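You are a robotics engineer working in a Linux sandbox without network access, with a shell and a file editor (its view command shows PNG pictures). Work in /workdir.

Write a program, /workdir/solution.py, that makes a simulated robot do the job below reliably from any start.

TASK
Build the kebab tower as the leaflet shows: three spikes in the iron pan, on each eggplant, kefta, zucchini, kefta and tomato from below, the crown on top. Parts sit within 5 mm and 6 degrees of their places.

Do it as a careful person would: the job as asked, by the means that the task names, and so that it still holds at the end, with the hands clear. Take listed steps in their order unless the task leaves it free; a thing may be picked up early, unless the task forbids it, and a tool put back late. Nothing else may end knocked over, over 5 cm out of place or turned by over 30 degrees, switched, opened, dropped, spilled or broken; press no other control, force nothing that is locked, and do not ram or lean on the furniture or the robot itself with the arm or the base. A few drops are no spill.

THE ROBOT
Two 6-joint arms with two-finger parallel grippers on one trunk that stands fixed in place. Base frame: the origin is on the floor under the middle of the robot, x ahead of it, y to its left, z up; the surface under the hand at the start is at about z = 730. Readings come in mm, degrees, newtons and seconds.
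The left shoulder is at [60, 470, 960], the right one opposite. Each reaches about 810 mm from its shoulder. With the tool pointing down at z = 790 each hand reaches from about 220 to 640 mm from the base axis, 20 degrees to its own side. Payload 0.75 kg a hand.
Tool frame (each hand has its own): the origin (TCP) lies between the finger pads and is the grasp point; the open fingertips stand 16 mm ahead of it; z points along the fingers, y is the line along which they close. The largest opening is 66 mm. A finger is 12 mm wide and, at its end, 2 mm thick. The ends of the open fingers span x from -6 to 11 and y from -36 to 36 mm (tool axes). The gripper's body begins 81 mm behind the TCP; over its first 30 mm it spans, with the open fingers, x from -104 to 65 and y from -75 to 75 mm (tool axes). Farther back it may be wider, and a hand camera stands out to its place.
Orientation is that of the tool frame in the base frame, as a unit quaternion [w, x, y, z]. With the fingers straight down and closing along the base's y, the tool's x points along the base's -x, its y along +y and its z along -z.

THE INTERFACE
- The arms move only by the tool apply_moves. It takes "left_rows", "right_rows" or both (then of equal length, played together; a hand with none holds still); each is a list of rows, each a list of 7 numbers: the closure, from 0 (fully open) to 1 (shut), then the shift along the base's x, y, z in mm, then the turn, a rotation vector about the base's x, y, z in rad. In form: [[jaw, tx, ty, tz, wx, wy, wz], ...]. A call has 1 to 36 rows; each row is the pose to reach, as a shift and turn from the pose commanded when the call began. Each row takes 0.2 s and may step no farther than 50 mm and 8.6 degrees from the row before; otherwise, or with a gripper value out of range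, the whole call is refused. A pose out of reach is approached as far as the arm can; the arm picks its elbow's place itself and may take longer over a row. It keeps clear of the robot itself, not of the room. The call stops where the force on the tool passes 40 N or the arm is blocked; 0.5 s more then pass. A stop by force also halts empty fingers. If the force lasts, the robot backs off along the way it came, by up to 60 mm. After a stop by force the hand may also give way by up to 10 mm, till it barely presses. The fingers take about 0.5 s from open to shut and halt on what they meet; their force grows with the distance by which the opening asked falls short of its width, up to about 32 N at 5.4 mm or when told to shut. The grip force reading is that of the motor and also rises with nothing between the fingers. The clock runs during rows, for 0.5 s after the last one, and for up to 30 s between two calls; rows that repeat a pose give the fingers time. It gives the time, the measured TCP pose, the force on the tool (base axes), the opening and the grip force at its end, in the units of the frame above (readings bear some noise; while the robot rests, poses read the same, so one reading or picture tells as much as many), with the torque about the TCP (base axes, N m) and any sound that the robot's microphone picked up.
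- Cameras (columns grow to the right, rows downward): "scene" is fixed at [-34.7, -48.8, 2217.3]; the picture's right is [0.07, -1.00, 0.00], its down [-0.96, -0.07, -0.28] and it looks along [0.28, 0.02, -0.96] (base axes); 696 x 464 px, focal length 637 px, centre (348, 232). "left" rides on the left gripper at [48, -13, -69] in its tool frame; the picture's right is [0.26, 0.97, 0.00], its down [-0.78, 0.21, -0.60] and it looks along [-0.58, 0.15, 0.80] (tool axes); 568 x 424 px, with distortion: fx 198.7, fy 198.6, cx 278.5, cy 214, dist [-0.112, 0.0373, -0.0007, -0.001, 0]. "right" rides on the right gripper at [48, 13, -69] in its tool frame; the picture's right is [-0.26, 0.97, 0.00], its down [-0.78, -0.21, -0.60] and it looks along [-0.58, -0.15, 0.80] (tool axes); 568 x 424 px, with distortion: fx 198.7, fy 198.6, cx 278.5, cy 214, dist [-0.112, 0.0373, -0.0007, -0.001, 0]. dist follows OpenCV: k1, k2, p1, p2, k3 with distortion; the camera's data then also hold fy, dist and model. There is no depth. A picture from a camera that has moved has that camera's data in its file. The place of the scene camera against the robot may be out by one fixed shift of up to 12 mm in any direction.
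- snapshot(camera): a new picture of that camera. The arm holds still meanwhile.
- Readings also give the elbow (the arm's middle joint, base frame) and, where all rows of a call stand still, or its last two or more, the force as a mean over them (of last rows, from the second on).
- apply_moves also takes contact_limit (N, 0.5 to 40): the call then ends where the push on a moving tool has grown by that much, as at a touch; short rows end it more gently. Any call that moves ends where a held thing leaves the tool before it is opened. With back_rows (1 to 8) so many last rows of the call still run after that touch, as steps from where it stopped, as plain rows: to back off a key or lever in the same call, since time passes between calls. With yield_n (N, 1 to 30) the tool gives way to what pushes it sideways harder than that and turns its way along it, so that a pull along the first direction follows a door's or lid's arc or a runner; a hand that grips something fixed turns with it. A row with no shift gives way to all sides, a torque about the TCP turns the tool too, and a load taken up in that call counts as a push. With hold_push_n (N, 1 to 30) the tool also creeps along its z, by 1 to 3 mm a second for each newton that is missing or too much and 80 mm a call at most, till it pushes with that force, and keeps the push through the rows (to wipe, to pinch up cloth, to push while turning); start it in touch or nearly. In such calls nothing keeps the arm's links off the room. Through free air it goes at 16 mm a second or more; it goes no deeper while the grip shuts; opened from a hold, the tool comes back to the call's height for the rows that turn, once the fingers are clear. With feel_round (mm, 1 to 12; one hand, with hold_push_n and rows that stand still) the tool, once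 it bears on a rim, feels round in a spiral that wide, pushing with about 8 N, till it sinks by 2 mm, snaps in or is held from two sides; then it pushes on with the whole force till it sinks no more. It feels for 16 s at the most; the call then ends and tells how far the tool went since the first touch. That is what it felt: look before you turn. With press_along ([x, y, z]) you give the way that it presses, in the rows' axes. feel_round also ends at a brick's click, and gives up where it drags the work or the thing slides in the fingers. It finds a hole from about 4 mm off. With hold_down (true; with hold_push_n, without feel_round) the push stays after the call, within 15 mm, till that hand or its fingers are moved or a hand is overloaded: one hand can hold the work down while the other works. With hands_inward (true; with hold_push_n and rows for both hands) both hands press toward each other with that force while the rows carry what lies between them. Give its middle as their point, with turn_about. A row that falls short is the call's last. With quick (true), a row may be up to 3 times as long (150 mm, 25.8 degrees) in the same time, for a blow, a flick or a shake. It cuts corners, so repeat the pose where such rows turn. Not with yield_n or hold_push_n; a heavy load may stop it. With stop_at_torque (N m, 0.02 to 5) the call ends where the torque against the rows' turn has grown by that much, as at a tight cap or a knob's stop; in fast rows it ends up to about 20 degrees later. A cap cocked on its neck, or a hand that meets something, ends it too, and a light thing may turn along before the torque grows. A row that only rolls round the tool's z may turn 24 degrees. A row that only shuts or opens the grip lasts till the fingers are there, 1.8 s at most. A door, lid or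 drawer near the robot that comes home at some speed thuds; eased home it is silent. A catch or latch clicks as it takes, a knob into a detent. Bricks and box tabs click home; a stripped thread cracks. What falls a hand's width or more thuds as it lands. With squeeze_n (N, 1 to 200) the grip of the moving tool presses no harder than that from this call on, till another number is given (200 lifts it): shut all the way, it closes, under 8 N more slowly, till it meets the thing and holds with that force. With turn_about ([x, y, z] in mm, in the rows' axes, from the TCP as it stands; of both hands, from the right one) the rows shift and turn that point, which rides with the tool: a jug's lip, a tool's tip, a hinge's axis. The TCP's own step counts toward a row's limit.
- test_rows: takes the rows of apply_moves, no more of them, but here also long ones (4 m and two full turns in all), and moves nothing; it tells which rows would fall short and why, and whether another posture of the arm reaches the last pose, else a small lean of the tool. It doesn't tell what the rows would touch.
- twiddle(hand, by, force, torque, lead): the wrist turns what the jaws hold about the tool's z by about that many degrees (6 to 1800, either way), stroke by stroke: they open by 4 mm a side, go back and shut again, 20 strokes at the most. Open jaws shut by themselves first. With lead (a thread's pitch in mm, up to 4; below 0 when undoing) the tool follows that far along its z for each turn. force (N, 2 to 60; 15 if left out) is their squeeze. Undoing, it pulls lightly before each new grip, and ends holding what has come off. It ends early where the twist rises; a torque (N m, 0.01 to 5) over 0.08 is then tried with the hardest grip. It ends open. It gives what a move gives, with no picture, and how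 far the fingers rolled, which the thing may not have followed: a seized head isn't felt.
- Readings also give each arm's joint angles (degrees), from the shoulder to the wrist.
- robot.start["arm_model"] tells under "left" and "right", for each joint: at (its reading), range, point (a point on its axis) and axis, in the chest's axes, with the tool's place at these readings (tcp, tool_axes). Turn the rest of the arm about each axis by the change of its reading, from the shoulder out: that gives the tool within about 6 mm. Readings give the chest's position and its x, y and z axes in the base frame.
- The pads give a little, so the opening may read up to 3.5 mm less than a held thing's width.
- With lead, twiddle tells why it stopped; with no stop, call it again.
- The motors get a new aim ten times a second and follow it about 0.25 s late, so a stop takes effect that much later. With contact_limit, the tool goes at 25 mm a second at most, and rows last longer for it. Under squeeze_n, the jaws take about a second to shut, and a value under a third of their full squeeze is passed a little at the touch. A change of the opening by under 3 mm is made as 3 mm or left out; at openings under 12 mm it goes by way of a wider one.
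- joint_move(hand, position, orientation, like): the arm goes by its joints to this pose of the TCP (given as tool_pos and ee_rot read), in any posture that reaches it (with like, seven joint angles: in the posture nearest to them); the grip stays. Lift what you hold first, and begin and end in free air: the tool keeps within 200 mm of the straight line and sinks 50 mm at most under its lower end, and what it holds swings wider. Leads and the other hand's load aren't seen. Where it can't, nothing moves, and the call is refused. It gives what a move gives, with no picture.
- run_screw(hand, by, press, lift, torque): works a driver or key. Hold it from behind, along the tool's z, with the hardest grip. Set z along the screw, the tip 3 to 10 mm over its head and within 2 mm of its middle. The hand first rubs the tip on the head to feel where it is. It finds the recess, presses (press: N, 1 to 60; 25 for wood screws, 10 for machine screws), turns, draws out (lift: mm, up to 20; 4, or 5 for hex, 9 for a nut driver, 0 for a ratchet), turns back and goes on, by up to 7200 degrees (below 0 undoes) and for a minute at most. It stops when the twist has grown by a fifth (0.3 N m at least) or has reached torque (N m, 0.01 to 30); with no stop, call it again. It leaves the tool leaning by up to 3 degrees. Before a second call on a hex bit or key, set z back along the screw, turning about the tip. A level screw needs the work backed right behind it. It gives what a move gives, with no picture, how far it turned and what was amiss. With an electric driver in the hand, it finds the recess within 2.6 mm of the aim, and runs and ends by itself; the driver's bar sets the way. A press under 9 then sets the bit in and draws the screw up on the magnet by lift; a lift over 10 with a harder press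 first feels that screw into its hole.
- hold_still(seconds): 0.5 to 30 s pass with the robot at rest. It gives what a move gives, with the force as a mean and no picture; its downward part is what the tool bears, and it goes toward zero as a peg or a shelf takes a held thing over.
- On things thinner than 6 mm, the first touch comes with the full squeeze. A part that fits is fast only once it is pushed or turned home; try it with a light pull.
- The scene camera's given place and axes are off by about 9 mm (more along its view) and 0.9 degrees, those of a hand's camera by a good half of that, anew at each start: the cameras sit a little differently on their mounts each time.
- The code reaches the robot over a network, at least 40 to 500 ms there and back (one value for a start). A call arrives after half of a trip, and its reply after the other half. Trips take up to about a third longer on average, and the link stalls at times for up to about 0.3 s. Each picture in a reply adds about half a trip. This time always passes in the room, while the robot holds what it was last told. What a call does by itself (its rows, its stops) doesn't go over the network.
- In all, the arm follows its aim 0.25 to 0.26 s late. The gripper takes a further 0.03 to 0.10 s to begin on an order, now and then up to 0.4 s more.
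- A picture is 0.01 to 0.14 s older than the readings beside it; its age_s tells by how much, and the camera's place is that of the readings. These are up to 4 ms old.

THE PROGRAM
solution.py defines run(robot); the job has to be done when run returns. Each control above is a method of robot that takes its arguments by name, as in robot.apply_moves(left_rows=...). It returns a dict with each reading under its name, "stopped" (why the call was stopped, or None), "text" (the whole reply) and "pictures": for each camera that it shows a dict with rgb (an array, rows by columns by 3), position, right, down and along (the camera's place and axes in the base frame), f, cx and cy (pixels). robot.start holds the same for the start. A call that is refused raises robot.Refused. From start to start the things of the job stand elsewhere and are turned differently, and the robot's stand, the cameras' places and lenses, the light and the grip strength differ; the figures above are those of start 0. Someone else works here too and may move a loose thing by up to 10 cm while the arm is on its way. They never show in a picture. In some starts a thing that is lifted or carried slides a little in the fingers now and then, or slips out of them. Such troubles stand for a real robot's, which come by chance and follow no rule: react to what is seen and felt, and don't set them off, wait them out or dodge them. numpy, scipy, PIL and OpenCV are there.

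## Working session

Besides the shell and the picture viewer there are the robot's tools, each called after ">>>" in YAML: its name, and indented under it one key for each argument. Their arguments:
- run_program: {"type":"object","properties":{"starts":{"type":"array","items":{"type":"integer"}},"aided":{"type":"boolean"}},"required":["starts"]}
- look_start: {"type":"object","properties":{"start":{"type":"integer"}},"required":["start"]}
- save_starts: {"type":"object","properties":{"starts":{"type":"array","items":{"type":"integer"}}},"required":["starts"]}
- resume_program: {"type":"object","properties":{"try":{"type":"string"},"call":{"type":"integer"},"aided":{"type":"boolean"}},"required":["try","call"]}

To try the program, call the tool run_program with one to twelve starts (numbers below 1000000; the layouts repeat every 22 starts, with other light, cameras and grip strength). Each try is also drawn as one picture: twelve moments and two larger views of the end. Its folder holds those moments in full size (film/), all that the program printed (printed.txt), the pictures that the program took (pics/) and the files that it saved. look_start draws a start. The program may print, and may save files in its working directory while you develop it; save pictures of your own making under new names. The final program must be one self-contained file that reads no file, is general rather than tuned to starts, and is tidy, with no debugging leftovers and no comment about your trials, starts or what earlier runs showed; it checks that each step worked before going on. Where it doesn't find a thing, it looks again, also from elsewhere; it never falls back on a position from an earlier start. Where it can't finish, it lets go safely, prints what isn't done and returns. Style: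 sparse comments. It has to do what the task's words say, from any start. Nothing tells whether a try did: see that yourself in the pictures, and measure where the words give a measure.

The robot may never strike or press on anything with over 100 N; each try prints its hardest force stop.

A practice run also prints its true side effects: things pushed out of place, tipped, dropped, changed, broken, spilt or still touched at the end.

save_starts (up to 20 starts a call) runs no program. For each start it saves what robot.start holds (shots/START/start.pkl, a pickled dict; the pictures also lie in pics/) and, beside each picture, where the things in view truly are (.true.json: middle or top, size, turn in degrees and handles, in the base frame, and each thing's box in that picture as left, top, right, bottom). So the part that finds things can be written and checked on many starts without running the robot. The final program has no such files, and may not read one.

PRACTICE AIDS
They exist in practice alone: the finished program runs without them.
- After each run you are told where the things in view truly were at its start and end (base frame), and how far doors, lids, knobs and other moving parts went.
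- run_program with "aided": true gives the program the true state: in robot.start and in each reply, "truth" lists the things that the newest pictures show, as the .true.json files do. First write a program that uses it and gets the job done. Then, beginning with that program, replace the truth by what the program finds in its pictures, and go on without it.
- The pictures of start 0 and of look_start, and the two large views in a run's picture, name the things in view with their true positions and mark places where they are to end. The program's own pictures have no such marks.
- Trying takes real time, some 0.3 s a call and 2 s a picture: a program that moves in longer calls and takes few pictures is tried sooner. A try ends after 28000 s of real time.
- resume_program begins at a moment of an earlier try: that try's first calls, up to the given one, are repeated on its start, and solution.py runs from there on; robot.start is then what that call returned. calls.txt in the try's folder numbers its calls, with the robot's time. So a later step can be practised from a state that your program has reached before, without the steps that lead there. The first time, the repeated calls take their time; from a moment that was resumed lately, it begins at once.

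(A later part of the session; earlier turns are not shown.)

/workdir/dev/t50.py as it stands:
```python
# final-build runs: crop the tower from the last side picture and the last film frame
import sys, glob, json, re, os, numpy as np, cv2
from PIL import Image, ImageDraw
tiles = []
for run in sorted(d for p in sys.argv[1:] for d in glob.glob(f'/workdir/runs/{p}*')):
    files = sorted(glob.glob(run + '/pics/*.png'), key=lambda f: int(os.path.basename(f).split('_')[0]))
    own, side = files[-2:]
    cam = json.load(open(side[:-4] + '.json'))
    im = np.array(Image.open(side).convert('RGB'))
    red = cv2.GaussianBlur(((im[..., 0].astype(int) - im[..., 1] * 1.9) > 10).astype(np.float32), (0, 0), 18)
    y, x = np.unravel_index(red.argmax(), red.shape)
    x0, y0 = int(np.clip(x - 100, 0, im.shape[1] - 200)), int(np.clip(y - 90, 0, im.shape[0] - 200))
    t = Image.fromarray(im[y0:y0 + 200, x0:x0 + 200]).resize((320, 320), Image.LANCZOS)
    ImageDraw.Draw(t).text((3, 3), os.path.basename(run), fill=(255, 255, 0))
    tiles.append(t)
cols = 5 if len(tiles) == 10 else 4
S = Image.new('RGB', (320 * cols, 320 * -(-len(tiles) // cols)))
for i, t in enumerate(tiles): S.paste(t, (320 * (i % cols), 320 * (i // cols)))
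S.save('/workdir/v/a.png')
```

View /workdir/v/a.png

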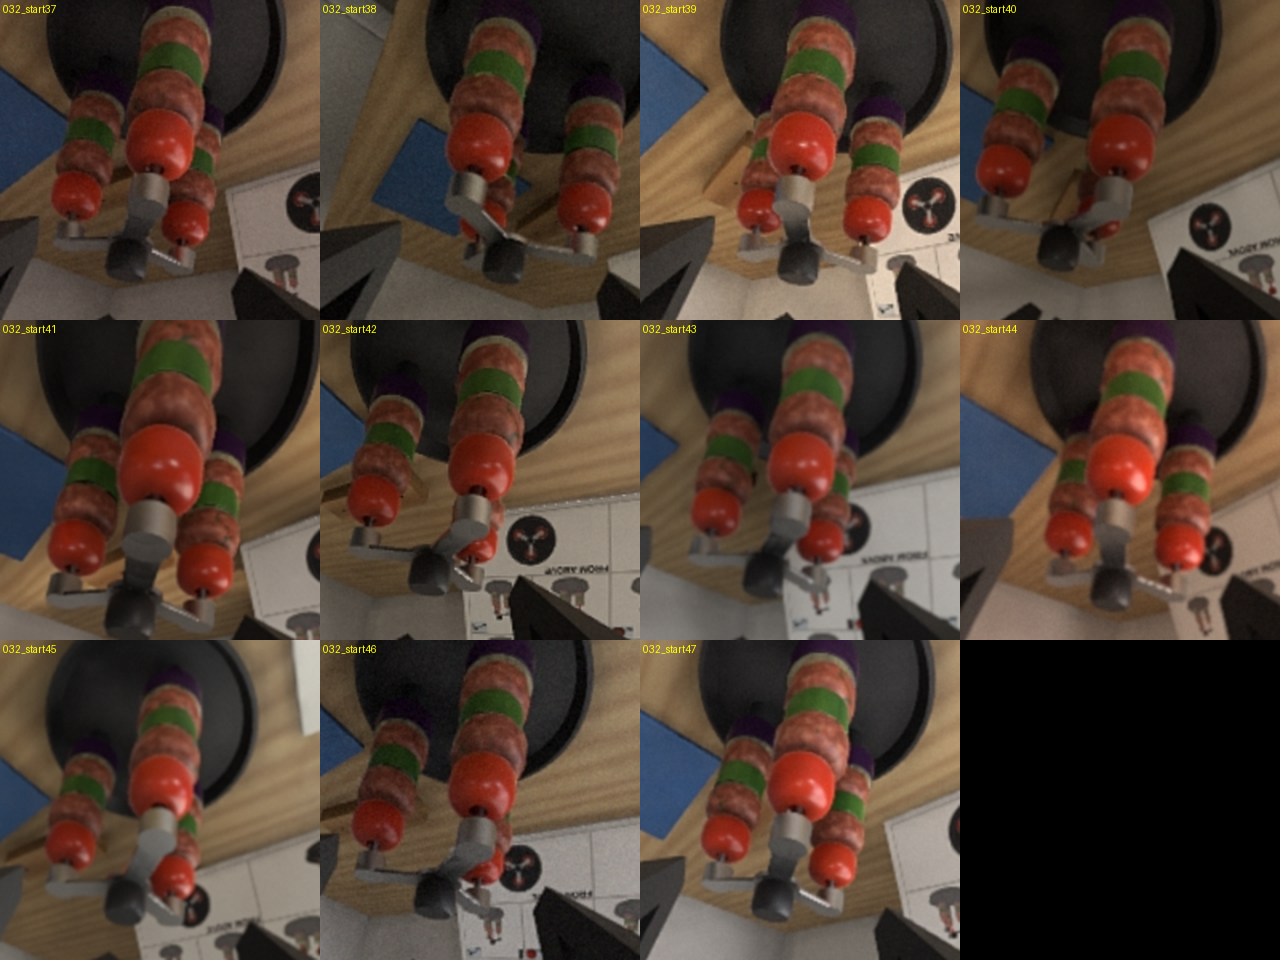

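View /workdir/runs/032_start41/film.png

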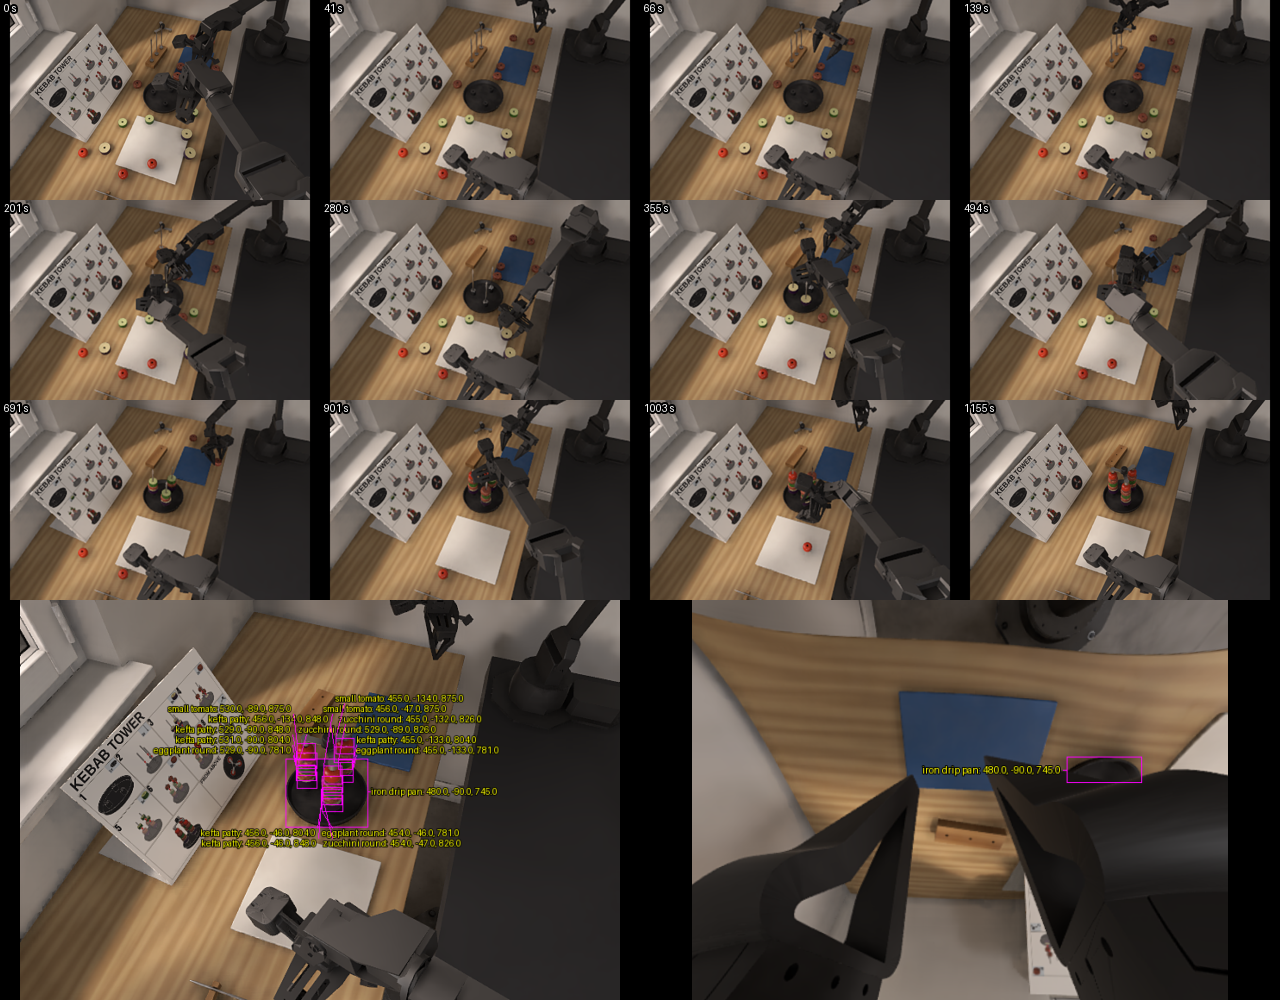

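>>> run_program:
  starts: [48,49,50,51,52,53,54,55,56,57,58]

```text
start 48: the program ran to its end; ended at 975 s after 467 calls; force stops 0; side effects: none; picture: runs/033_start48/film.png
truly, at the start (base frame, mm): iron drip pan middle [505.0, 15.0, 745.0], turned -98.0 degrees; steel spike middle [548.0, -148.0, 820.0], turned -90.0 degrees; steel spike middle [548.0, -203.0, 820.0], turned -90.0 degrees; steel spike middle [549.0, -258.0, 820.0], turned -90.0 degrees; eggplant round middle [397.0, 289.0, 749.0], turned 2.0 degrees; eggplant round middle [438.0, 190.0, 749.0], turned 33.0 degrees; eggplant round middle [292.0, 129.0, 744.0], turned 121.0 degrees; kefta patty middle [276.0, -300.0, 742.0], turned 61.0 degrees; kefta patty middle [664.0, -299.0, 742.0], turned 104.0 degrees; kefta patty middle [531.0, -358.0, 742.0], turned 84.0 degrees; zucchini round middle [443.0, 397.0, 745.0], turned 173.0 degrees; zucchini round middle [338.0, 431.0, 740.0], turned -56.0 degrees; zucchini round middle [276.0, 250.0, 740.0], turned 84.0 degrees; kefta patty middle [342.0, 44.0, 742.0], turned 130.0 degrees; kefta patty middle [326.0, -50.0, 742.0], turned -94.0 degrees; kefta patty middle [637.0, -186.0, 742.0], turned -11.0 degrees
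truly, at the end (base frame, mm): iron drip pan middle [505.0, 15.0, 745.0], turned -98.0 degrees; steel spike middle [486.0, 61.0, 826.0], turned -29.0 degrees; eggplant round middle [554.0, 8.0, 781.0], turned -124.0 degrees; eggplant round middle [485.0, 61.0, 781.0], turned 104.0 degrees; eggplant round middle [474.0, -25.0, 781.0], turned 85.0 degrees; kefta patty middle [486.0, 60.0, 848.0], turned -40.0 degrees; kefta patty middle [475.0, -25.0, 804.0], turned 134.0 degrees; kefta patty middle [555.0, 8.0, 848.0], turned 37.0 degrees; zucchini round middle [486.0, 60.0, 826.0], turned 40.0 degrees; zucchini round middle [475.0, -24.0, 826.0], turned 172.0 degrees; kefta patty middle [555.0, 9.0, 804.0], turned 149.0 degrees; kefta patty middle [486.0, 60.0, 804.0], turned -64.0 degrees; kefta patty middle [475.0, -25.0, 848.0], turned 19.0 degrees; small tomato middle [475.0, -25.0, 875.0], turned -88.0 degrees; small tomato middle [485.0, 61.0, 875.0], turned -3.0 degrees; small tomato middle [554.0, 8.0, 875.0], turned -113.0 degrees
The tower is built.

start 49: the program ran to its end; ended at 1025 s after 481 calls; force stops 0; side effects: none; picture: runs/033_start49/film.png
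truly, at the start (base frame, mm): iron drip pan middle [539.0, -3.0, 745.0], turned -86.0 degrees; steel spike middle [486.0, -172.0, 820.0], turned -88.0 degrees; steel spike middle [488.0, -227.0, 820.0], turned -88.0 degrees; steel spike middle [491.0, -282.0, 820.0], turned -88.0 degrees; eggplant round middle [301.0, 281.0, 741.0], turned -29.0 degrees; eggplant round middle [313.0, 74.0, 741.0], turned 109.0 degrees; eggplant round middle [603.0, 438.0, 741.0], turned -39.0 degrees; kefta patty middle [282.0, -138.0, 747.0], turned -38.0 degrees; kefta patty middle [282.0, -262.0, 750.0], turned -141.0 degrees; kefta patty middle [279.0, -335.0, 750.0], turned -152.0 degrees; zucchini round middle [390.0, 354.0, 748.0], turned 72.0 degrees; zucchini round middle [508.0, 333.0, 748.0], turned -41.0 degrees; zucchini round middle [269.0, -13.0, 740.0], turned 83.0 degrees; kefta patty middle [337.0, -30.0, 742.0], turned 171.0 degrees; kefta patty middle [384.0, -319.0, 750.0], turned -74.0 degrees; kefta patty middle [645.0, -316.0, 742.0], turned 159.0 degrees
truly, at the end (base frame, mm): iron drip pan middle [539.0, -3.0, 745.0], turned -86.0 degrees; eggplant round middle [588.0, 1.0, 781.0], turned -160.0 degrees; eggplant round middle [518.0, -48.0, 781.0], turned 96.0 degrees; eggplant round middle [510.0, 39.0, 781.0], turned -120.0 degrees; kefta patty middle [512.0, 38.0, 804.0], turned 42.0 degrees; kefta patty middle [517.0, -48.0, 848.0], turned 105.0 degrees; kefta patty middle [588.0, 0.0, 848.0], turned 82.0 degrees; zucchini round middle [590.0, 0.0, 826.0], turned -71.0 degrees; zucchini round middle [511.0, 39.0, 826.0], turned -125.0 degrees; zucchini round middle [517.0, -48.0, 826.0], turned 4.0 degrees; kefta patty middle [588.0, 1.0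, 804.0], turned -129.0 degrees; kefta patty middle [511.0, 38.0, 848.0], turned -170.0 degrees; kefta patty middle [517.0, -49.0, 804.0], turned 165.0 degrees; small tomato middle [589.0, 0.0, 875.0], turned 48.0 degrees; small tomato middle [517.0, -48.0, 875.0], turned 98.0 degrees; small tomato middle [510.0, 39.0, 875.0], turned -56.0 degrees
Trying again, since the right arm stopped short (None).
The tower is built.

start 50: the program ran to its end; ended at 1142 s after 602 calls; force stops 0; side effects: none; picture: runs/033_start50/film.png
truly, at the start (base frame, mm): iron drip pan middle [480.0, -90.0, 745.0], turned -90.0 degrees; steel spike middle [538.0, -266.0, 820.0], turned -89.0 degrees; steel spike middle [539.0, -321.0, 820.0], turned -89.0 degrees; steel spike middle [540.0, -376.0, 820.0], turned -89.0 degrees; eggplant round middle [308.0, 292.0, 746.0], turned 147.0 degrees; eggplant round middle [484.0, 81.0, 749.0], turned -72.0 degrees; eggplant round middle [304.0, 56.0, 749.0], turned -1.0 degrees; kefta patty middle [369.0, -419.0, 750.0], turned 71.0 degrees; kefta patty middle [542.0, -560.0, 742.0], turned -70.0 degrees; kefta patty middle [287.0, -465.0, 745.0], turned -169.0 degrees; zucchini round middle [416.0, 226.0, 748.0], turned -178.0 degrees; zucchini round middle [643.0, 328.0, 740.0], turned -38.0 degrees; zucchini round middle [628.0, -84.0, 740.0], turned 23.0 degrees; kefta patty middle [612.0, -267.0, 742.0], turned 0.0 degrees; kefta patty middle [305.0, -183.0, 742.0], turned -40.0 degrees; kefta patty middle [530.0, -469.0, 742.0], turned 156.0 degrees
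truly, at the end (base frame, mm): iron drip pan middle [480.0, -90.0, 745.0], turned -90.0 degrees; steel spike middle [455.0, -47.0, 826.0], turned -54.0 degrees; eggplant round middle [455.0, -46.0, 781.0], turned -4.0 degrees; eggplant round middle [531.0, -90.0, 781.0], turned -17.0 degrees; eggplant round middle [455.0, -133.0, 781.0], turned -13.0 degrees; kefta patty middle [530.0, -90.0, 848.0], turned 20.0 degrees; kefta patty middle [530.0, -89.0, 804.0], turned -4.0 degrees; kefta patty middle [455.0, -134.0, 848.0], turned -141.0 degrees; zucchini round middle [456.0, -133.0, 826.0], turned -118.0 degrees; zucchini round middle [456.0, -47.0, 826.0], turned -101.0 degrees; zucchini round middle [529.0, -90.0, 826.0], turned 58.0 degrees; kefta patty middle [455.0, -134.0, 804.0], turned 28.0 degrees; kefta patty middle [454.0, -46.0, 848.0], turned 37.0 degrees; kefta patty middle [456.0, -47.0, 804.0], turned -126.0 degrees; small tomato middle [455.0, -134.0, 875.0], turned -111.0 degrees; small tomato middle [454.0, -46.0, 875.0], turned -99.0 degrees
Trying again, since the kefta does not go in.
The tower is built.

start 51: the program ran to its end; ended at 1013 s after 513 calls; force stops 0; side effects: none; picture: runs/033_start51/film.png
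truly, at the start (base frame, mm): iron drip pan middle [521.0, -24.0, 745.0], turned -89.0 degrees; steel spike middle [569.0, -202.0, 820.0], turned -76.0 degrees; steel spike middle [582.0, -255.0, 820.0], turned -76.0 degrees; steel spike middle [595.0, -308.0, 820.0], turned -76.0 degrees; eggplant round middle [619.0, 255.0, 747.0], turned -122.0 degrees; eggplant round middle [395.0, 251.0, 749.0], turned 105.0 degrees; eggplant round middle [347.0, -93.0, 741.0], turned 38.0 degrees; kefta patty middle [350.0, -188.0, 750.0], turned 53.0 degrees; kefta patty middle [483.0, -197.0, 750.0], turned 114.0 degrees; kefta patty middle [520.0, -494.0, 742.0], turned 110.0 degrees; zucchini round middle [371.0, 40.0, 740.0], turned 129.0 degrees; zucchini round middle [365.0, 351.0, 744.0], turned -126.0 degrees; zucchini round middle [458.0, 115.0, 748.0], turned 93.0 degrees; kefta patty middle [501.0, -397.0, 750.0], turned 133.0 degrees; kefta patty middle [352.0, -368.0, 750.0], turned 18.0 degrees; kefta patty middle [679.0, -180.0, 742.0], turned -22.0 degrees
truly, at the end (base frame, mm): iron drip pan middle [521.0, -24.0, 745.0], turned -89.0 degrees; steel spike middle [496.0, 20.0, 826.0], turned -23.0 degrees; eggplant round middle [496.0, 21.0, 781.0], turned -159.0 degrees; eggplant round middle [496.0, -67.0, 781.0], turned -141.0 degrees; eggplant round middle [570.0, -23.0, 781.0], turned 124.0 degrees; kefta patty middle [495.0, -66.0, 848.0], turned 142.0 degrees; kefta patty middle [570.0, -23.0, 804.0], turned -156.0 degrees; kefta patty middle [496.0, -67.0, 804.0], turned -136.0 degrees; zucchini round middle [497.0, -67.0, 826.0], turned 113.0 degrees; zucchini round middle [572.0, -23.0, 826.0], turned 82.0 degrees; zucchini round middle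 [495.0, 19.0, 826.0], turned 111.0 degrees; kefta patty middle [497.0, 20.0, 804.0], turned 51.0 degrees; kefta patty middle [495.0, 19.0, 848.0], turned -89.0 degrees; kefta patty middle [571.0, -23.0, 848.0], turned 42.0 degrees; small tomato middle [496.0, -67.0, 875.0], turned 145.0 degrees; small tomato middle [495.0, 19.0, 875.0], turned 118.0 degrees
Trying again, since the right arm stopped short (stopped in row 10 (right hand): the held thing left the tool; the commanded pose is now the measured one).
The tower is built.

start 52: the program ran to its end; ended at 989 s after 451 calls; force stops 0; side effects: none; picture: runs/033_start52/film.png
truly, at the start (base frame, mm): iron drip pan middle [471.0, -37.0, 745.0], turned -84.0 degrees; steel spike middle [518.0, -188.0, 820.0], turned -96.0 degrees; steel spike middle [512.0, -243.0, 820.0], turned -96.0 degrees; steel spike middle [506.0, -297.0, 820.0], turned -96.0 degrees; eggplant round middle [321.0, 265.0, 749.0], turned -62.0 degrees; eggplant round middle [655.0, 297.0, 741.0], turned 120.0 degrees; eggplant round middle [313.0, 7.0, 741.0], turned 43.0 degrees; kefta patty middle [274.0, -378.0, 747.0], turned 135.0 degrees; kefta patty middle [292.0, -166.0, 747.0], turned -106.0 degrees; kefta patty middle [437.0, -394.0, 750.0], turned -13.0 degrees; zucchini round middle [518.0, 393.0, 740.0], turned -130.0 degrees; zucchini round middle [445.0, 311.0, 748.0], turned -1.0 degrees; zucchini round middle [275.0, -72.0, 740.0], turned -142.0 degrees; kefta patty middle [587.0, -363.0, 742.0], turned -176.0 degrees; kefta patty middle [390.0, -197.0, 750.0], turned -79.0 degrees; kefta patty middle [721.0, -442.0, 742.0], turned 136.0 degrees
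truly, at the end (base frame, mm): iron drip pan middle [471.0, -37.0, 745.0], turned -84.0 degrees; steel spike middle [441.0, 3.0, 826.0], turned -24.0 degrees; eggplant round middle [522.0, -31.0, 781.0], turned -32.0 degrees; eggplant round middle [440.0, 3.0, 781.0], turned 82.0 degrees; eggplant round middle [452.0, -83.0, 781.0], turned 48.0 degrees; kefta patty middle [521.0, -31.0, 848.0], turned -19.0 degrees; kefta patty middle [451.0, -83.0, 804.0], turned -152.0 degrees; kefta patty middle [442.0, 4.0, 848.0], turned -60.0 degrees; zucchini round middle [442.0, 2.0, 826.0], turned 152.0 degrees; zucchini round middle [521.0, -31.0, 826.0], turned 57.0 degrees; zucchini round middle [450.0, -83.0, 826.0], turned 147.0 degrees; kefta patty middle [522.0, -31.0, 804.0], turned 159.0 degrees; kefta patty middle [450.0, -83.0, 848.0], turned -146.0 degrees; kefta patty middle [441.0, 2.0, 804.0], turned 146.0 degrees; small tomato middle [451.0, -83.0, 875.0], turned -145.0 degrees; small tomato middle [441.0, 4.0, 875.0], turned 12.0 degrees
The tower is built.

start 53: the program ran to its end; ended at 1078 s after 475 calls; force stops 0; side effects: none; picture: runs/033_start53/film.png
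truly, at the start (base frame, mm): iron drip pan middle [492.0, -95.0, 745.0], turned -95.0 degrees; steel spike middle [568.0, -272.0, 820.0], turned -85.0 degrees; steel spike middle [573.0, -327.0, 820.0], turned -85.0 degrees; steel spike middle [578.0, -382.0, 820.0], turned -85.0 degrees; eggplant round middle [432.0, 61.0, 749.0], turned 177.0 degrees; eggplant round middle [510.0, 221.0, 749.0], turned 81.0 degrees; eggplant round middle [272.0, 37.0, 741.0], turned 56.0 degrees; kefta patty middle [383.0, -294.0, 750.0], turned 145.0 degrees; kefta patty middle [667.0, -262.0, 742.0], turned -166.0 degrees; kefta patty middle [291.0, -390.0, 746.0], turned -53.0 degrees; zucchini round middle [265.0, 154.0, 740.0], turned 80.0 degrees; zucchini round middle [270.0, 230.0, 740.0], turned 88.0 degrees; zucchini round middle [305.0, -49.0, 740.0], turned 23.0 degrees; kefta patty middle [421.0, -438.0, 750.0], turned -126.0 degrees; kefta patty middle [308.0, -160.0, 742.0], turned -104.0 degrees; kefta patty middle [448.0, -566.0, 742.0], turned 50.0 degrees
truly, at the end (base frame, mm): iron drip pan middle [492.0, -95.0, 745.0], turned -95.0 degrees; steel spike middle [471.0, -49.0, 826.0], turned -55.0 degrees; eggplant round middle [463.0, -136.0, 781.0], turned 128.0 degrees; eggplant round middle [470.0, -49.0, 781.0], turned 2.0 degrees; eggplant round middle [542.0, -99.0, 781.0], turned 19.0 degrees; kefta patty middle [471.0, -50.0, 848.0], turned -89.0 degrees; kefta patty middle [463.0, -137.0, 804.0], turned -173.0 degrees; kefta patty middle [463.0, -135.0, 848.0], turned 171.0 degrees; zucchini round middle [542.0, -98.0, 826.0], turned 74.0 degrees; zucchini round middle [470.0, -49.0, 826.0], turned -157.0 degrees; zucchini round middle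 [463.0, -136.0, 826.0], turned 36.0 degrees; kefta patty middle [542.0, -99.0, 848.0], turned 16.0 degrees; kefta patty middle [472.0, -49.0, 804.0], turned -93.0 degrees; kefta patty middle [542.0, -98.0, 804.0], turned -166.0 degrees; small tomato middle [542.0, -100.0, 875.0], turned -71.0 degrees; small tomato middle [470.0, -48.0, 875.0], turned 42.0 degrees
The tower is built.

start 54: the program ran to its end; ended at 935 s after 487 calls; force stops 0; side effects: none; picture: runs/033_start54/film.png
truly, at the start (base frame, mm): iron drip pan middle [464.0, -1.0, 745.0], turned -96.0 degrees; steel spike middle [536.0, -190.0, 820.0], turned -94.0 degrees; steel spike middle [532.0, -245.0, 820.0], turned -94.0 degrees; steel spike middle [528.0, -300.0, 820.0], turned -94.0 degrees; eggplant round middle [583.0, 244.0, 741.0], turned -33.0 degrees; eggplant round middle [297.0, 407.0, 741.0], turned -36.0 degrees; eggplant round middle [294.0, 136.0, 748.0], turned -49.0 degrees; kefta patty middle [302.0, -447.0, 742.0], turned -115.0 degrees; kefta patty middle [360.0, -348.0, 750.0], turned 84.0 degrees; kefta patty middle [497.0, -420.0, 742.0], turned -77.0 degrees; zucchini round middle [488.0, 251.0, 748.0], turned 95.0 degrees; zucchini round middle [450.0, 323.0, 748.0], turned -171.0 degrees; zucchini round middle [376.0, 324.0, 748.0], turned 12.0 degrees; kefta patty middle [307.0, -15.0, 742.0], turned -146.0 degrees; kefta patty middle [736.0, -229.0, 742.0], turned -165.0 degrees; kefta patty middle [270.0, -202.0, 742.0], turned 172.0 degrees
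truly, at the end (base frame, mm): iron drip pan middle [464.0, -1.0, 745.0], turned -96.0 degrees; steel spike middle [444.0, 45.0, 826.0], turned -47.0 degrees; steel spike middle [435.0, -41.0, 826.0], turned -73.0 degrees; eggplant round middle [514.0, -7.0, 781.0], turned -106.0 degrees; eggplant round middle [435.0, -40.0, 781.0], turned -156.0 degrees; eggplant round middle [443.0, 45.0, 781.0], turned -15.0 degrees; kefta patty middle [444.0, 45.0, 848.0], turned 180.0 degrees; kefta patty middle [435.0, -42.0, 848.0], turned -145.0 degrees; kefta patty middle [515.0, -7.0, 804.0], turned 48.0 degrees; zucchini round middle [514.0, -7.0, 826.0], turned -27.0 degrees; zucchini round middle [444.0, 45.0, 826.0], turned 98.0 degrees; zucchini round middle [433.0, -41.0, 826.0], turned -97.0 degrees; kefta patty middle [443.0, 45.0, 804.0], turned -157.0 degrees; kefta patty middle [515.0, -6.0, 848.0], turned -99.0 degrees; kefta patty middle [435.0, -41.0, 804.0], turned 69.0 degrees; small tomato middle [434.0, -42.0, 875.0], turned -156.0 degrees
The tower is built.

start 55: the program ran to its end; ended at 1004 s after 479 calls; force stops 0; side effects: none; picture: runs/033_start55/film.png
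truly, at the start (base frame, mm): iron drip pan middle [432.0, -33.0, 745.0], turned 177.0 degrees; steel spike middle [595.0, -200.0, 820.0], turned -90.0 degrees; steel spike middle [595.0, -255.0, 820.0], turned -90.0 degrees; steel spike middle [595.0, -310.0, 820.0], turned -90.0 degrees; eggplant round middle [507.0, 290.0, 749.0], turned 58.0 degrees; eggplant round middle [624.0, 378.0, 741.0], turned 57.0 degrees; eggplant round middle [388.0, 139.0, 749.0], turned 72.0 degrees; kefta patty middle [595.0, 4.0, 742.0], turned 46.0 degrees; kefta patty middle [670.0, -305.0, 742.0], turned 158.0 degrees; kefta patty middle [327.0, -417.0, 742.0], turned -173.0 degrees; zucchini round middle [390.0, 222.0, 748.0], turned -150.0 degrees; zucchini round middle [621.0, 78.0, 740.0], turned 151.0 degrees; kefta patty middle [522.0, -181.0, 750.0], turned 111.0 degrees; kefta patty middle [630.0, -130.0, 742.0], turned -18.0 degrees; kefta patty middle [414.0, -430.0, 746.0], turned -83.0 degrees; small tomato middle [507.0, 388.0, 745.0], turned -136.0 degrees
truly, at the end (base frame, mm): iron drip pan middle [432.0, -33.0, 745.0], turned 177.0 degrees; steel spike middle [391.0, -5.0, 826.0], turned -53.0 degrees; eggplant round middle [477.0, -11.0, 781.0], turned 71.0 degrees; eggplant round middle [391.0, -6.0, 781.0], turned -14.0 degrees; eggplant round middle [430.0, -82.0, 781.0], turned 107.0 degrees; kefta patty middle [478.0, -11.0, 848.0], turned 34.0 degrees; kefta patty middle [390.0, -6.0, 804.0], turned -166.0 degrees; kefta patty middle [429.0, -82.0, 848.0], turned -18.0 degrees; zucchini round middle [429.0, -83.0, 826.0], turned 115.0 degrees; zucchini round middle [478.0, -12.0, 826.0], turned 104.0 degrees; zucchini round middle [391.0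, -5.0, 826.0], turned -30.0 degrees; kefta patty middle [477.0, -10.0, 804.0], turned 111.0 degrees; kefta patty middle [392.0, -5.0, 848.0], turned -7.0 degrees; kefta patty middle [429.0, -83.0, 804.0], turned 57.0 degrees; small tomato middle [428.0, -82.0, 875.0], turned 92.0 degrees; small tomato middle [476.0, -11.0, 875.0], turned 62.0 degrees
The tower is built.

start 56: the program ran to its end; ended at 1023 s after 479 calls; force stops 0; side effects: none; picture: runs/033_start56/film.png
truly, at the start (base frame, mm): iron drip pan middle [499.0, 19.0, 745.0], turned -91.0 degrees; steel spike middle [543.0, -137.0, 820.0], turned -82.0 degrees; steel spike middle [551.0, -192.0, 820.0], turned -82.0 degrees; steel spike middle [558.0, -246.0, 820.0], turned -82.0 degrees; eggplant round middle [510.0, 219.0, 749.0], turned 111.0 degrees; eggplant round middle [353.0, 217.0, 749.0], turned -112.0 degrees; eggplant round middle [365.0, 439.0, 741.0], turned -162.0 degrees; kefta patty middle [290.0, -409.0, 742.0], turned -77.0 degrees; kefta patty middle [405.0, -401.0, 742.0], turned -50.0 degrees; kefta patty middle [649.0, -219.0, 742.0], turned 148.0 degrees; zucchini round middle [358.0, 308.0, 748.0], turned -85.0 degrees; zucchini round middle [485.0, 399.0, 745.0], turned -156.0 degrees; zucchini round middle [318.0, 65.0, 740.0], turned -64.0 degrees; kefta patty middle [506.0, -430.0, 742.0], turned 173.0 degrees; kefta patty middle [354.0, -274.0, 750.0], turned 134.0 degrees; kefta patty middle [281.0, -145.0, 747.0], turned -161.0 degrees
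truly, at the end (base frame, mm): iron drip pan middle [499.0, 19.0, 745.0], turned -91.0 degrees; eggplant round middle [476.0, 63.0, 781.0], turned 52.0 degrees; eggplant round middle [550.0, 18.0, 781.0], turned 103.0 degrees; eggplant round middle [472.0, -23.0, 781.0], turned 72.0 degrees; kefta patty middle [472.0, -23.0, 848.0], turned -154.0 degrees; kefta patty middle [476.0, 64.0, 848.0], turned -103.0 degrees; kefta patty middle [549.0, 18.0, 804.0], turned -139.0 degrees; zucchini round middle [548.0, 18.0, 826.0], turned 137.0 degrees; zucchini round middle [475.0, 63.0, 826.0], turned 71.0 degrees; zucchini round middle [472.0, -24.0, 826.0], turned -87.0 degrees; kefta patty middle [474.0, -24.0, 804.0], turned 131.0 degrees; kefta patty middle [548.0, 18.0, 848.0], turned 54.0 degrees; kefta patty middle [476.0, 62.0, 804.0], turned -84.0 degrees; small tomato middle [548.0, 19.0, 875.0], turned 106.0 degrees; small tomato middle [474.0, -25.0, 875.0], turned 72.0 degrees; small tomato middle [474.0, 62.0, 875.0], turned -112.0 degrees
The tower is built.

start 57: the program ran to its end; ended at 975 s after 491 calls; force stops 0; side effects: none; picture: runs/033_start57/film.png
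truly, at the start (base frame, mm): iron drip pan middle [522.0, 6.0, 745.0], turned -90.0 degrees; steel spike middle [545.0, -150.0, 820.0], turned -90.0 degrees; steel spike middle [545.0, -205.0, 820.0], turned -90.0 degrees; steel spike middle [545.0, -260.0, 820.0], turned -90.0 degrees; eggplant round middle [481.0, 428.0, 741.0], turned -100.0 degrees; eggplant round middle [384.0, 203.0, 749.0], turned -141.0 degrees; eggplant round middle [277.0, 109.0, 741.0], turned -162.0 degrees; kefta patty middle [450.0, -427.0, 742.0], turned 153.0 degrees; kefta patty middle [684.0, -279.0, 742.0], turned -3.0 degrees; kefta patty middle [419.0, -273.0, 750.0], turned 114.0 degrees; zucchini round middle [461.0, 242.0, 748.0], turned -150.0 degrees; zucchini round middle [551.0, 261.0, 748.0], turned 58.0 degrees; zucchini round middle [565.0, 348.0, 747.0], turned -48.0 degrees; kefta patty middle [317.0, -208.0, 746.0], turned -77.0 degrees; kefta patty middle [354.0, -406.0, 742.0], turned 96.0 degrees; kefta patty middle [275.0, -94.0, 742.0], turned 46.0 degrees
truly, at the end (base frame, mm): iron drip pan middle [522.0, 6.0, 745.0], turned -90.0 degrees; eggplant round middle [498.0, 48.0, 781.0], turned 147.0 degrees; eggplant round middle [571.0, 7.0, 781.0], turned 109.0 degrees; eggplant round middle [497.0, -38.0, 781.0], turned 138.0 degrees; kefta patty middle [496.0, -38.0, 848.0], turned 98.0 degrees; kefta patty middle [573.0, 7.0, 804.0], turned 16.0 degrees; kefta patty middle [496.0, -38.0, 804.0], turned 29.0 degrees; zucchini round middle [571.0, 6.0, 826.0], turned 137.0 degrees; zucchini round middle [497.0, 49.0, 826.0], turned 64.0 degrees; zucchini round middle [497.0, -38.0, 826.0], turned -52.0 degrees; kefta patty middle [571.0, 6.0,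 848.0], turned 166.0 degrees; kefta patty middle [496.0, 50.0, 848.0], turned -6.0 degrees; kefta patty middle [497.0, 49.0, 804.0], turned 105.0 degrees; small tomato middle [496.0, 49.0, 875.0], turned -124.0 degrees; small tomato middle [572.0, 5.0, 875.0], turned 126.0 degrees; small tomato middle [496.0, -37.0, 875.0], turned -132.0 degrees
The tower is built.

start 58: the program ran to its end; ended at 1112 s after 503 calls; force stops 0; side effects: none; picture: runs/033_start58/film.png
truly, at the start (base frame, mm): iron drip pan middle [515.0, -36.0, 745.0], turned -89.0 degrees; steel spike middle [575.0, -232.0, 820.0], turned -93.0 degrees; steel spike middle [572.0, -287.0, 820.0], turned -93.0 degrees; steel spike middle [569.0, -342.0, 820.0], turned -93.0 degrees; eggplant round middle [487.0, 123.0, 749.0], turned -111.0 degrees; eggplant round middle [404.0, 270.0, 749.0], turned 176.0 degrees; eggplant round middle [307.0, 170.0, 741.0], turned -134.0 degrees; kefta patty middle [361.0, -87.0, 742.0], turned -176.0 degrees; kefta patty middle [688.0, -258.0, 742.0], turned 154.0 degrees; kefta patty middle [392.0, -445.0, 742.0], turned 176.0 degrees; zucchini round middle [524.0, 383.0, 740.0], turned -22.0 degrees; zucchini round middle [383.0, 384.0, 740.0], turned 93.0 degrees; zucchini round middle [649.0, 165.0, 740.0], turned 64.0 degrees; kefta patty middle [671.0, -351.0, 742.0], turned 32.0 degrees; kefta patty middle [398.0, -177.0, 750.0], turned 1.0 degrees; kefta patty middle [365.0, -257.0, 750.0], turned -120.0 degrees
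truly, at the end (base frame, mm): iron drip pan middle [515.0, -36.0, 745.0], turned -89.0 degrees; eggplant round middle [490.0, 7.0, 781.0], turned -70.0 degrees; eggplant round middle [491.0, -81.0, 781.0], turned -70.0 degrees; eggplant round middle [566.0, -35.0, 781.0], turned -148.0 degrees; kefta patty middle [489.0, 6.0, 804.0], turned -158.0 degrees; kefta patty middle [489.0, 7.0, 848.0], turned -164.0 degrees; kefta patty middle [567.0, -35.0, 848.0], turned 116.0 degrees; zucchini round middle [490.0, -80.0, 826.0], turned -127.0 degrees; zucchini round middle [565.0, -36.0, 826.0], turned -62.0 degrees; zucchini round middle [490.0, 6.0, 826.0], turned 40.0 degrees; kefta patty middle [490.0, -79.0, 804.0], turned 62.0 degrees; kefta patty middle [565.0, -36.0, 804.0], turned 98.0 degrees; kefta patty middle [492.0, -80.0, 848.0], turned 156.0 degrees; small tomato middle [489.0, 6.0, 875.0], turned -121.0 degrees; small tomato middle [491.0, -80.0, 875.0], turned 102.0 degrees; small tomato middle [565.0, -35.0, 875.0], turned 129.0 degrees
Trying again, since the crown is not where it was.
The tower is built.
```

```bash
cd /workdir; python3 dev/t50.py 033; for s in 49 50 51 58; do echo == $s; grep -vE "s (apply_moves|snapshot|joint_move)( [a-z]+)?$" runs/033_start$s/calls.txt | head; done; sed -n 1,40p runs/033_start49/calls.txt | head -5; grep -n joint_move runs/033_start49/calls.txt runs/033_start51/calls.txt runs/033_start50/calls.txt
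```

```text
== 49
== 50
== 51
== 58
1 1.0 s joint_move
2 3.4 s apply_moves
3 4.5 s joint_move
4 8.2 s apply_moves
5 10.8 s apply_moves
runs/033_start49/calls.txt:1:1 1.0 s joint_move
runs/033_start49/calls.txt:3:3 4.5 s joint_move
runs/033_start49/calls.txt:54:54 141.2 s joint_move
runs/033_start51/calls.txt:1:1 0.9 s joint_move
runs/033_start51/calls.txt:3:3 5.1 s joint_move
runs/033_start51/calls.txt:452:452 888.1 s joint_move
runs/033_start50/calls.txt:1:1 1.0 s joint_move
runs/033_start50/calls.txt:3:3 5.7 s joint_move
```

View /workdir/v/a.png

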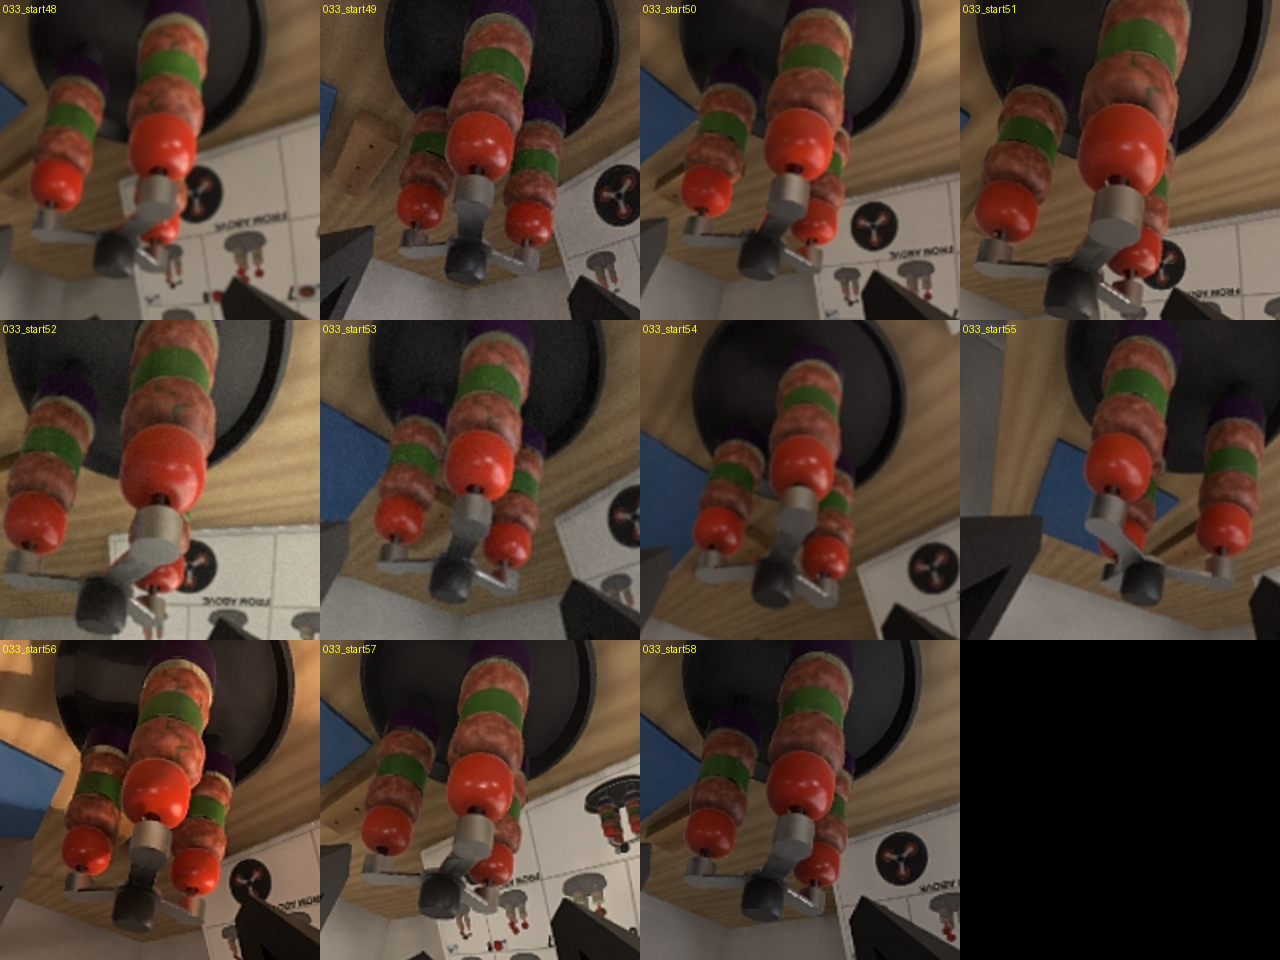

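```bash
cd /workdir; sed -n 44,62p runs/033_start49/calls.txt; ls runs/033_start49/pics | grep png | sed -n 15,32p; echo; sed -n 444,456p runs/033_start51/calls.txt; ls runs/033_start51/pics | grep png | tail -32 | tr '\n' ' '; cat runs/033_start49/pics/$(ls runs/033_start49/pics | grep json | sed -n 20p)
```

```text
44 122.4 s apply_moves
45 122.6 s snapshot
46 124.5 s apply_moves
47 126.6 s apply_moves
48 128.0 s apply_moves
49 130.2 s apply_moves
50 130.4 s snapshot
51 136.3 s apply_moves
52 136.6 s snapshot
53 138.9 s apply_moves
54 141.2 s joint_move
55 147.3 s apply_moves
56 153.4 s apply_moves
57 153.7 s snapshot
58 157.1 s apply_moves
59 157.3 s snapshot
60 159.7 s apply_moves
61 161.6 s apply_moves
62 165.2 s apply_moves
038_right.png
041_right.png
043_right.png
048_left.png
050_left.png
056_left.png
059_left.png
065_left.png
067_right.png
074_right.png
077_right.png
081_right.png
085_right.png
086_left.png
089_right.png
090_left.png
092_right.png
093_left.png

444 865.4 s apply_moves
445 867.2 s apply_moves
446 869.5 s apply_moves
447 869.5 s snapshot
448 875.2 s apply_moves
449 884.5 s apply_moves
450 886.1 s apply_moves
451 887.3 s apply_moves
452 888.1 s joint_move
453 889.9 s apply_moves
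454 891.3 s apply_moves
455 896.1 s apply_moves
456 899.8 s apply_moves
485_left.png 486_right.png 488_right.png 490_right.png 494_right.png 505_left.png 507_left.png 509_left.png 511_left.png 513_left.png 515_left.png 517_left.png 520_right.png 522_right.png 524_right.png 526_right.png 528_right.png 531_right.png 533_right.png 536_right.png 538_right.png 542_right.png 545_right.png 546_left.png 548_right.png 549_left.png 552_right.png 553_left.png 555_right.png 556_left.png 560_right.png 561_left.png {"position": [559.4, 172.5, 828.8], "right": [0.9277, 0.364, -0.0823], "down": [0.2127, -0.3344, 0.9181], "along": [0.3067, -0.8692, -0.3877], "f": 198.7, "cx": 278.5, "cy": 214.0, "fy": 198.6, "dist": [-0.112, 0.0373, -0.0007, -0.001, 0], "model": "radial", "age_s": 0.067}
```

View /workdir/runs/033_start49/film.png

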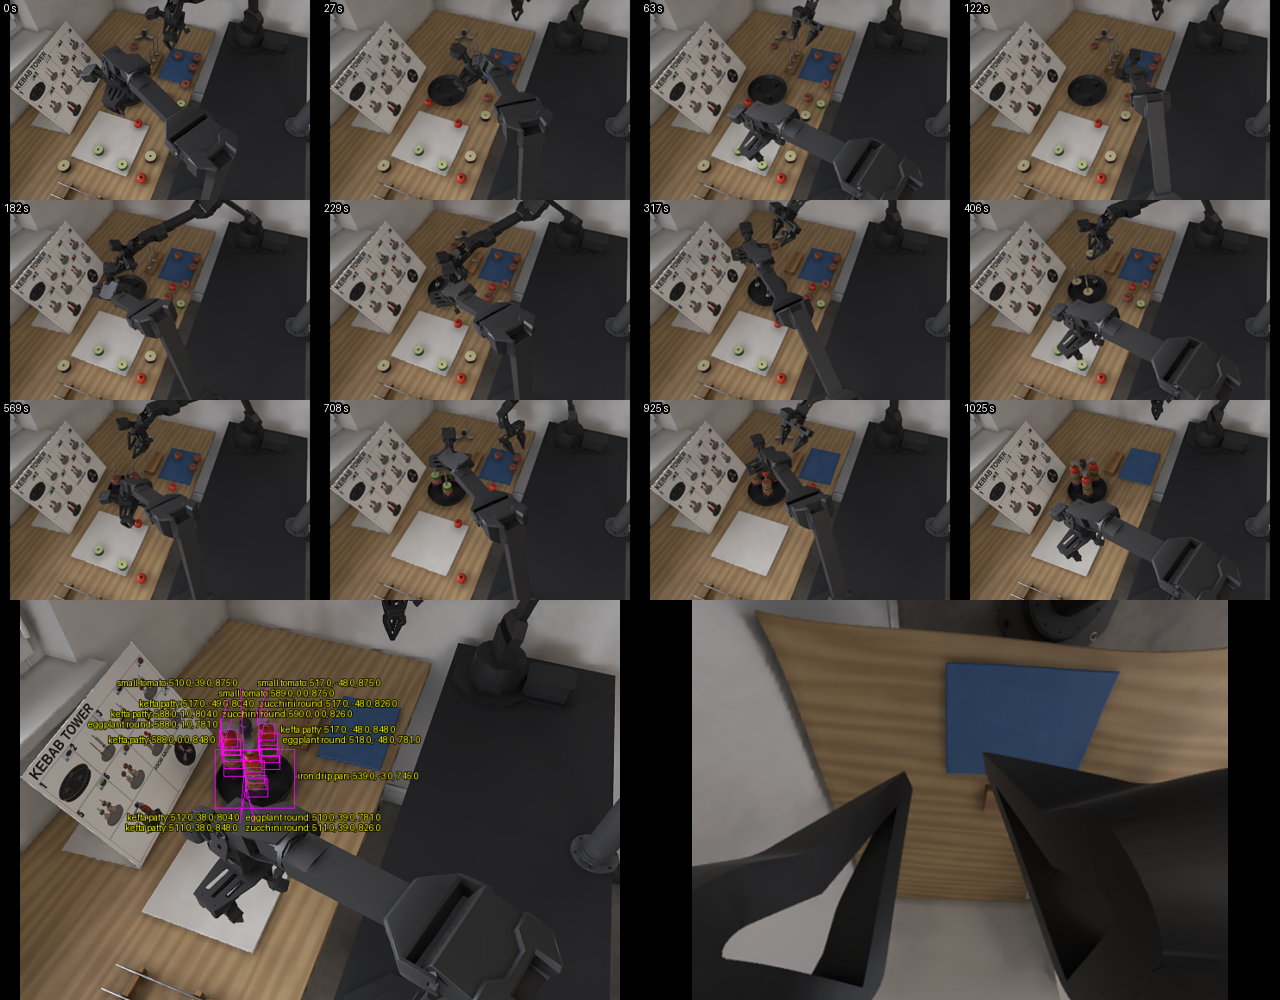

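```bash
cd /workdir; cat > solution.py <<'E'
def run(robot):
    print(robot.start["text"])
E
python3 - <<'E'
import glob,cv2,numpy as np,os
def tile(f):
    im=cv2.resize(cv2.imread(f),(400,299),interpolation=cv2.INTER_AREA); cv2.putText(im,f[9:].replace('/pics',''),(4,14),0,0.5,(0,255,255),1); return im
A=['runs/033_start51/pics/'+n+'.png' for n in ('488_right','490_right','494_right','520_right')]
F=sorted(glob.glob('runs/033_start58/pics/*_right.png'))
print([os.path.basename(f) for f in F[-24:]])
print(' '.join(os.path.basename(f)[:-4] for f in sorted(glob.glob('runs/033_start50/pics/*.png'))))
B=[F[i] for i in (-16,-15,-8,-7)]
cv2.imwrite('v/a.png',np.vstack([np.hstack([tile(f) for f in A]),np.hstack([tile(f) for f in B])]))
E
```

```text
['465_right.png', '470_right.png', '473_right.png', '475_right.png', '479_right.png', '482_right.png', '486_right.png', '489_right.png', '494_right.png', '497_right.png', '499_right.png', '519_right.png', '521_right.png', '523_right.png', '525_right.png', '527_right.png', '529_right.png', '531_right.png', '535_right.png', '537_right.png', '541_right.png', '545_right.png', '548_right.png', '553_right.png']
000_left 000_right 000_scene 007_left 010_left 012_left 015_left 017_left 020_left 022_left 026_right 028_right 031_right 033_right 036_right 039_right 041_right 046_right 048_right 053_right 056_right 062_right 065_right 067_right 072_right 076_right 077_left 080_right 081_left 083_right 084_left 089_right 090_left 092_right 095_right 099_right 103_right 104_left 106_right 107_left 109_right 110_left 115_right 116_left 118_right 121_right 125_right 129_right 130_left 132_right 133_left 135_right 136_left 141_right 142_left 145_right 148_right 152_right 156_right 157_left 159_right 160_left 165_right 166_left 168_left 170_left 175_left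 180_left 181_right 183_left 184_right 186_left 187_right 191_left 192_right 195_right 197_right 201_right 205_right 206_left 208_right 209_left 213_right 214_left 217_right 219_right 223_right 226_right 227_left 230_right 231_left 233_right 234_left 236_right 237_left 241_right 242_left 246_right 248_right 252_right 257_right 258_left 260_right 261_left 263_right 264_left 268_right 269_left 271_right 273_right 279_right 282_right 283_left 285_right 286_left 291_right 292_left 295_right 297_right 301_right 305_right 306_left 308_right 309_left 311_right 312_left 316_right 317_left 319_left 321_left 326_left 329_left 330_right 332_left 333_right 335_left 336_right 340_left 341_right 344_left 346_left 350_left 354_left 355_right 357_left 358_right 360_left 361_right 366_left 367_right 369_right 371_right 375_right 380_right 381_left 383_right 384_left 386_right 387_left 389_right 390_left 393_right 394_left 396_right 397_left 400_right 401_left 403_right 404_left 408_right 409_left 413_right 415_right 419_right 423_right 424_left 426_right 427_left 429_right 430_left 435_right 436_left 438_right 440_right 444_right 447_right 448_left 451_right 452_left 454_right 455_left 458_right 459_left 461_right 462_left 464_right 465_left 467_right 468_left 471_right 472_left 474_right 475_left 478_right 479_left 484_right 490_right 494_left 496_left 498_left 500_left 502_left 504_left 507_left 510_right 512_right 514_right 516_right 518_right 520_right 522_right 525_right 528_right 532_right 535_right 536_left 538_right 539_left 541_right 542_left 544_right 545_left 549_right 550_left 552_right 554_right 559_right 563_right 564_left 566_right 567_left 571_right 572_left 575_left 577_left 581_left 586_left 587_right 589_left 590_right 592_left 593_right 597_left 598_right 600_left 602_left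 606_left 610_left 611_right 614_left 615_right 617_left 618_right 622_left 623_right 625_right 627_right 632_right 636_right 637_left 639_right 640_left 642_right 643_left 645_right 646_left 651_right 652_left
```

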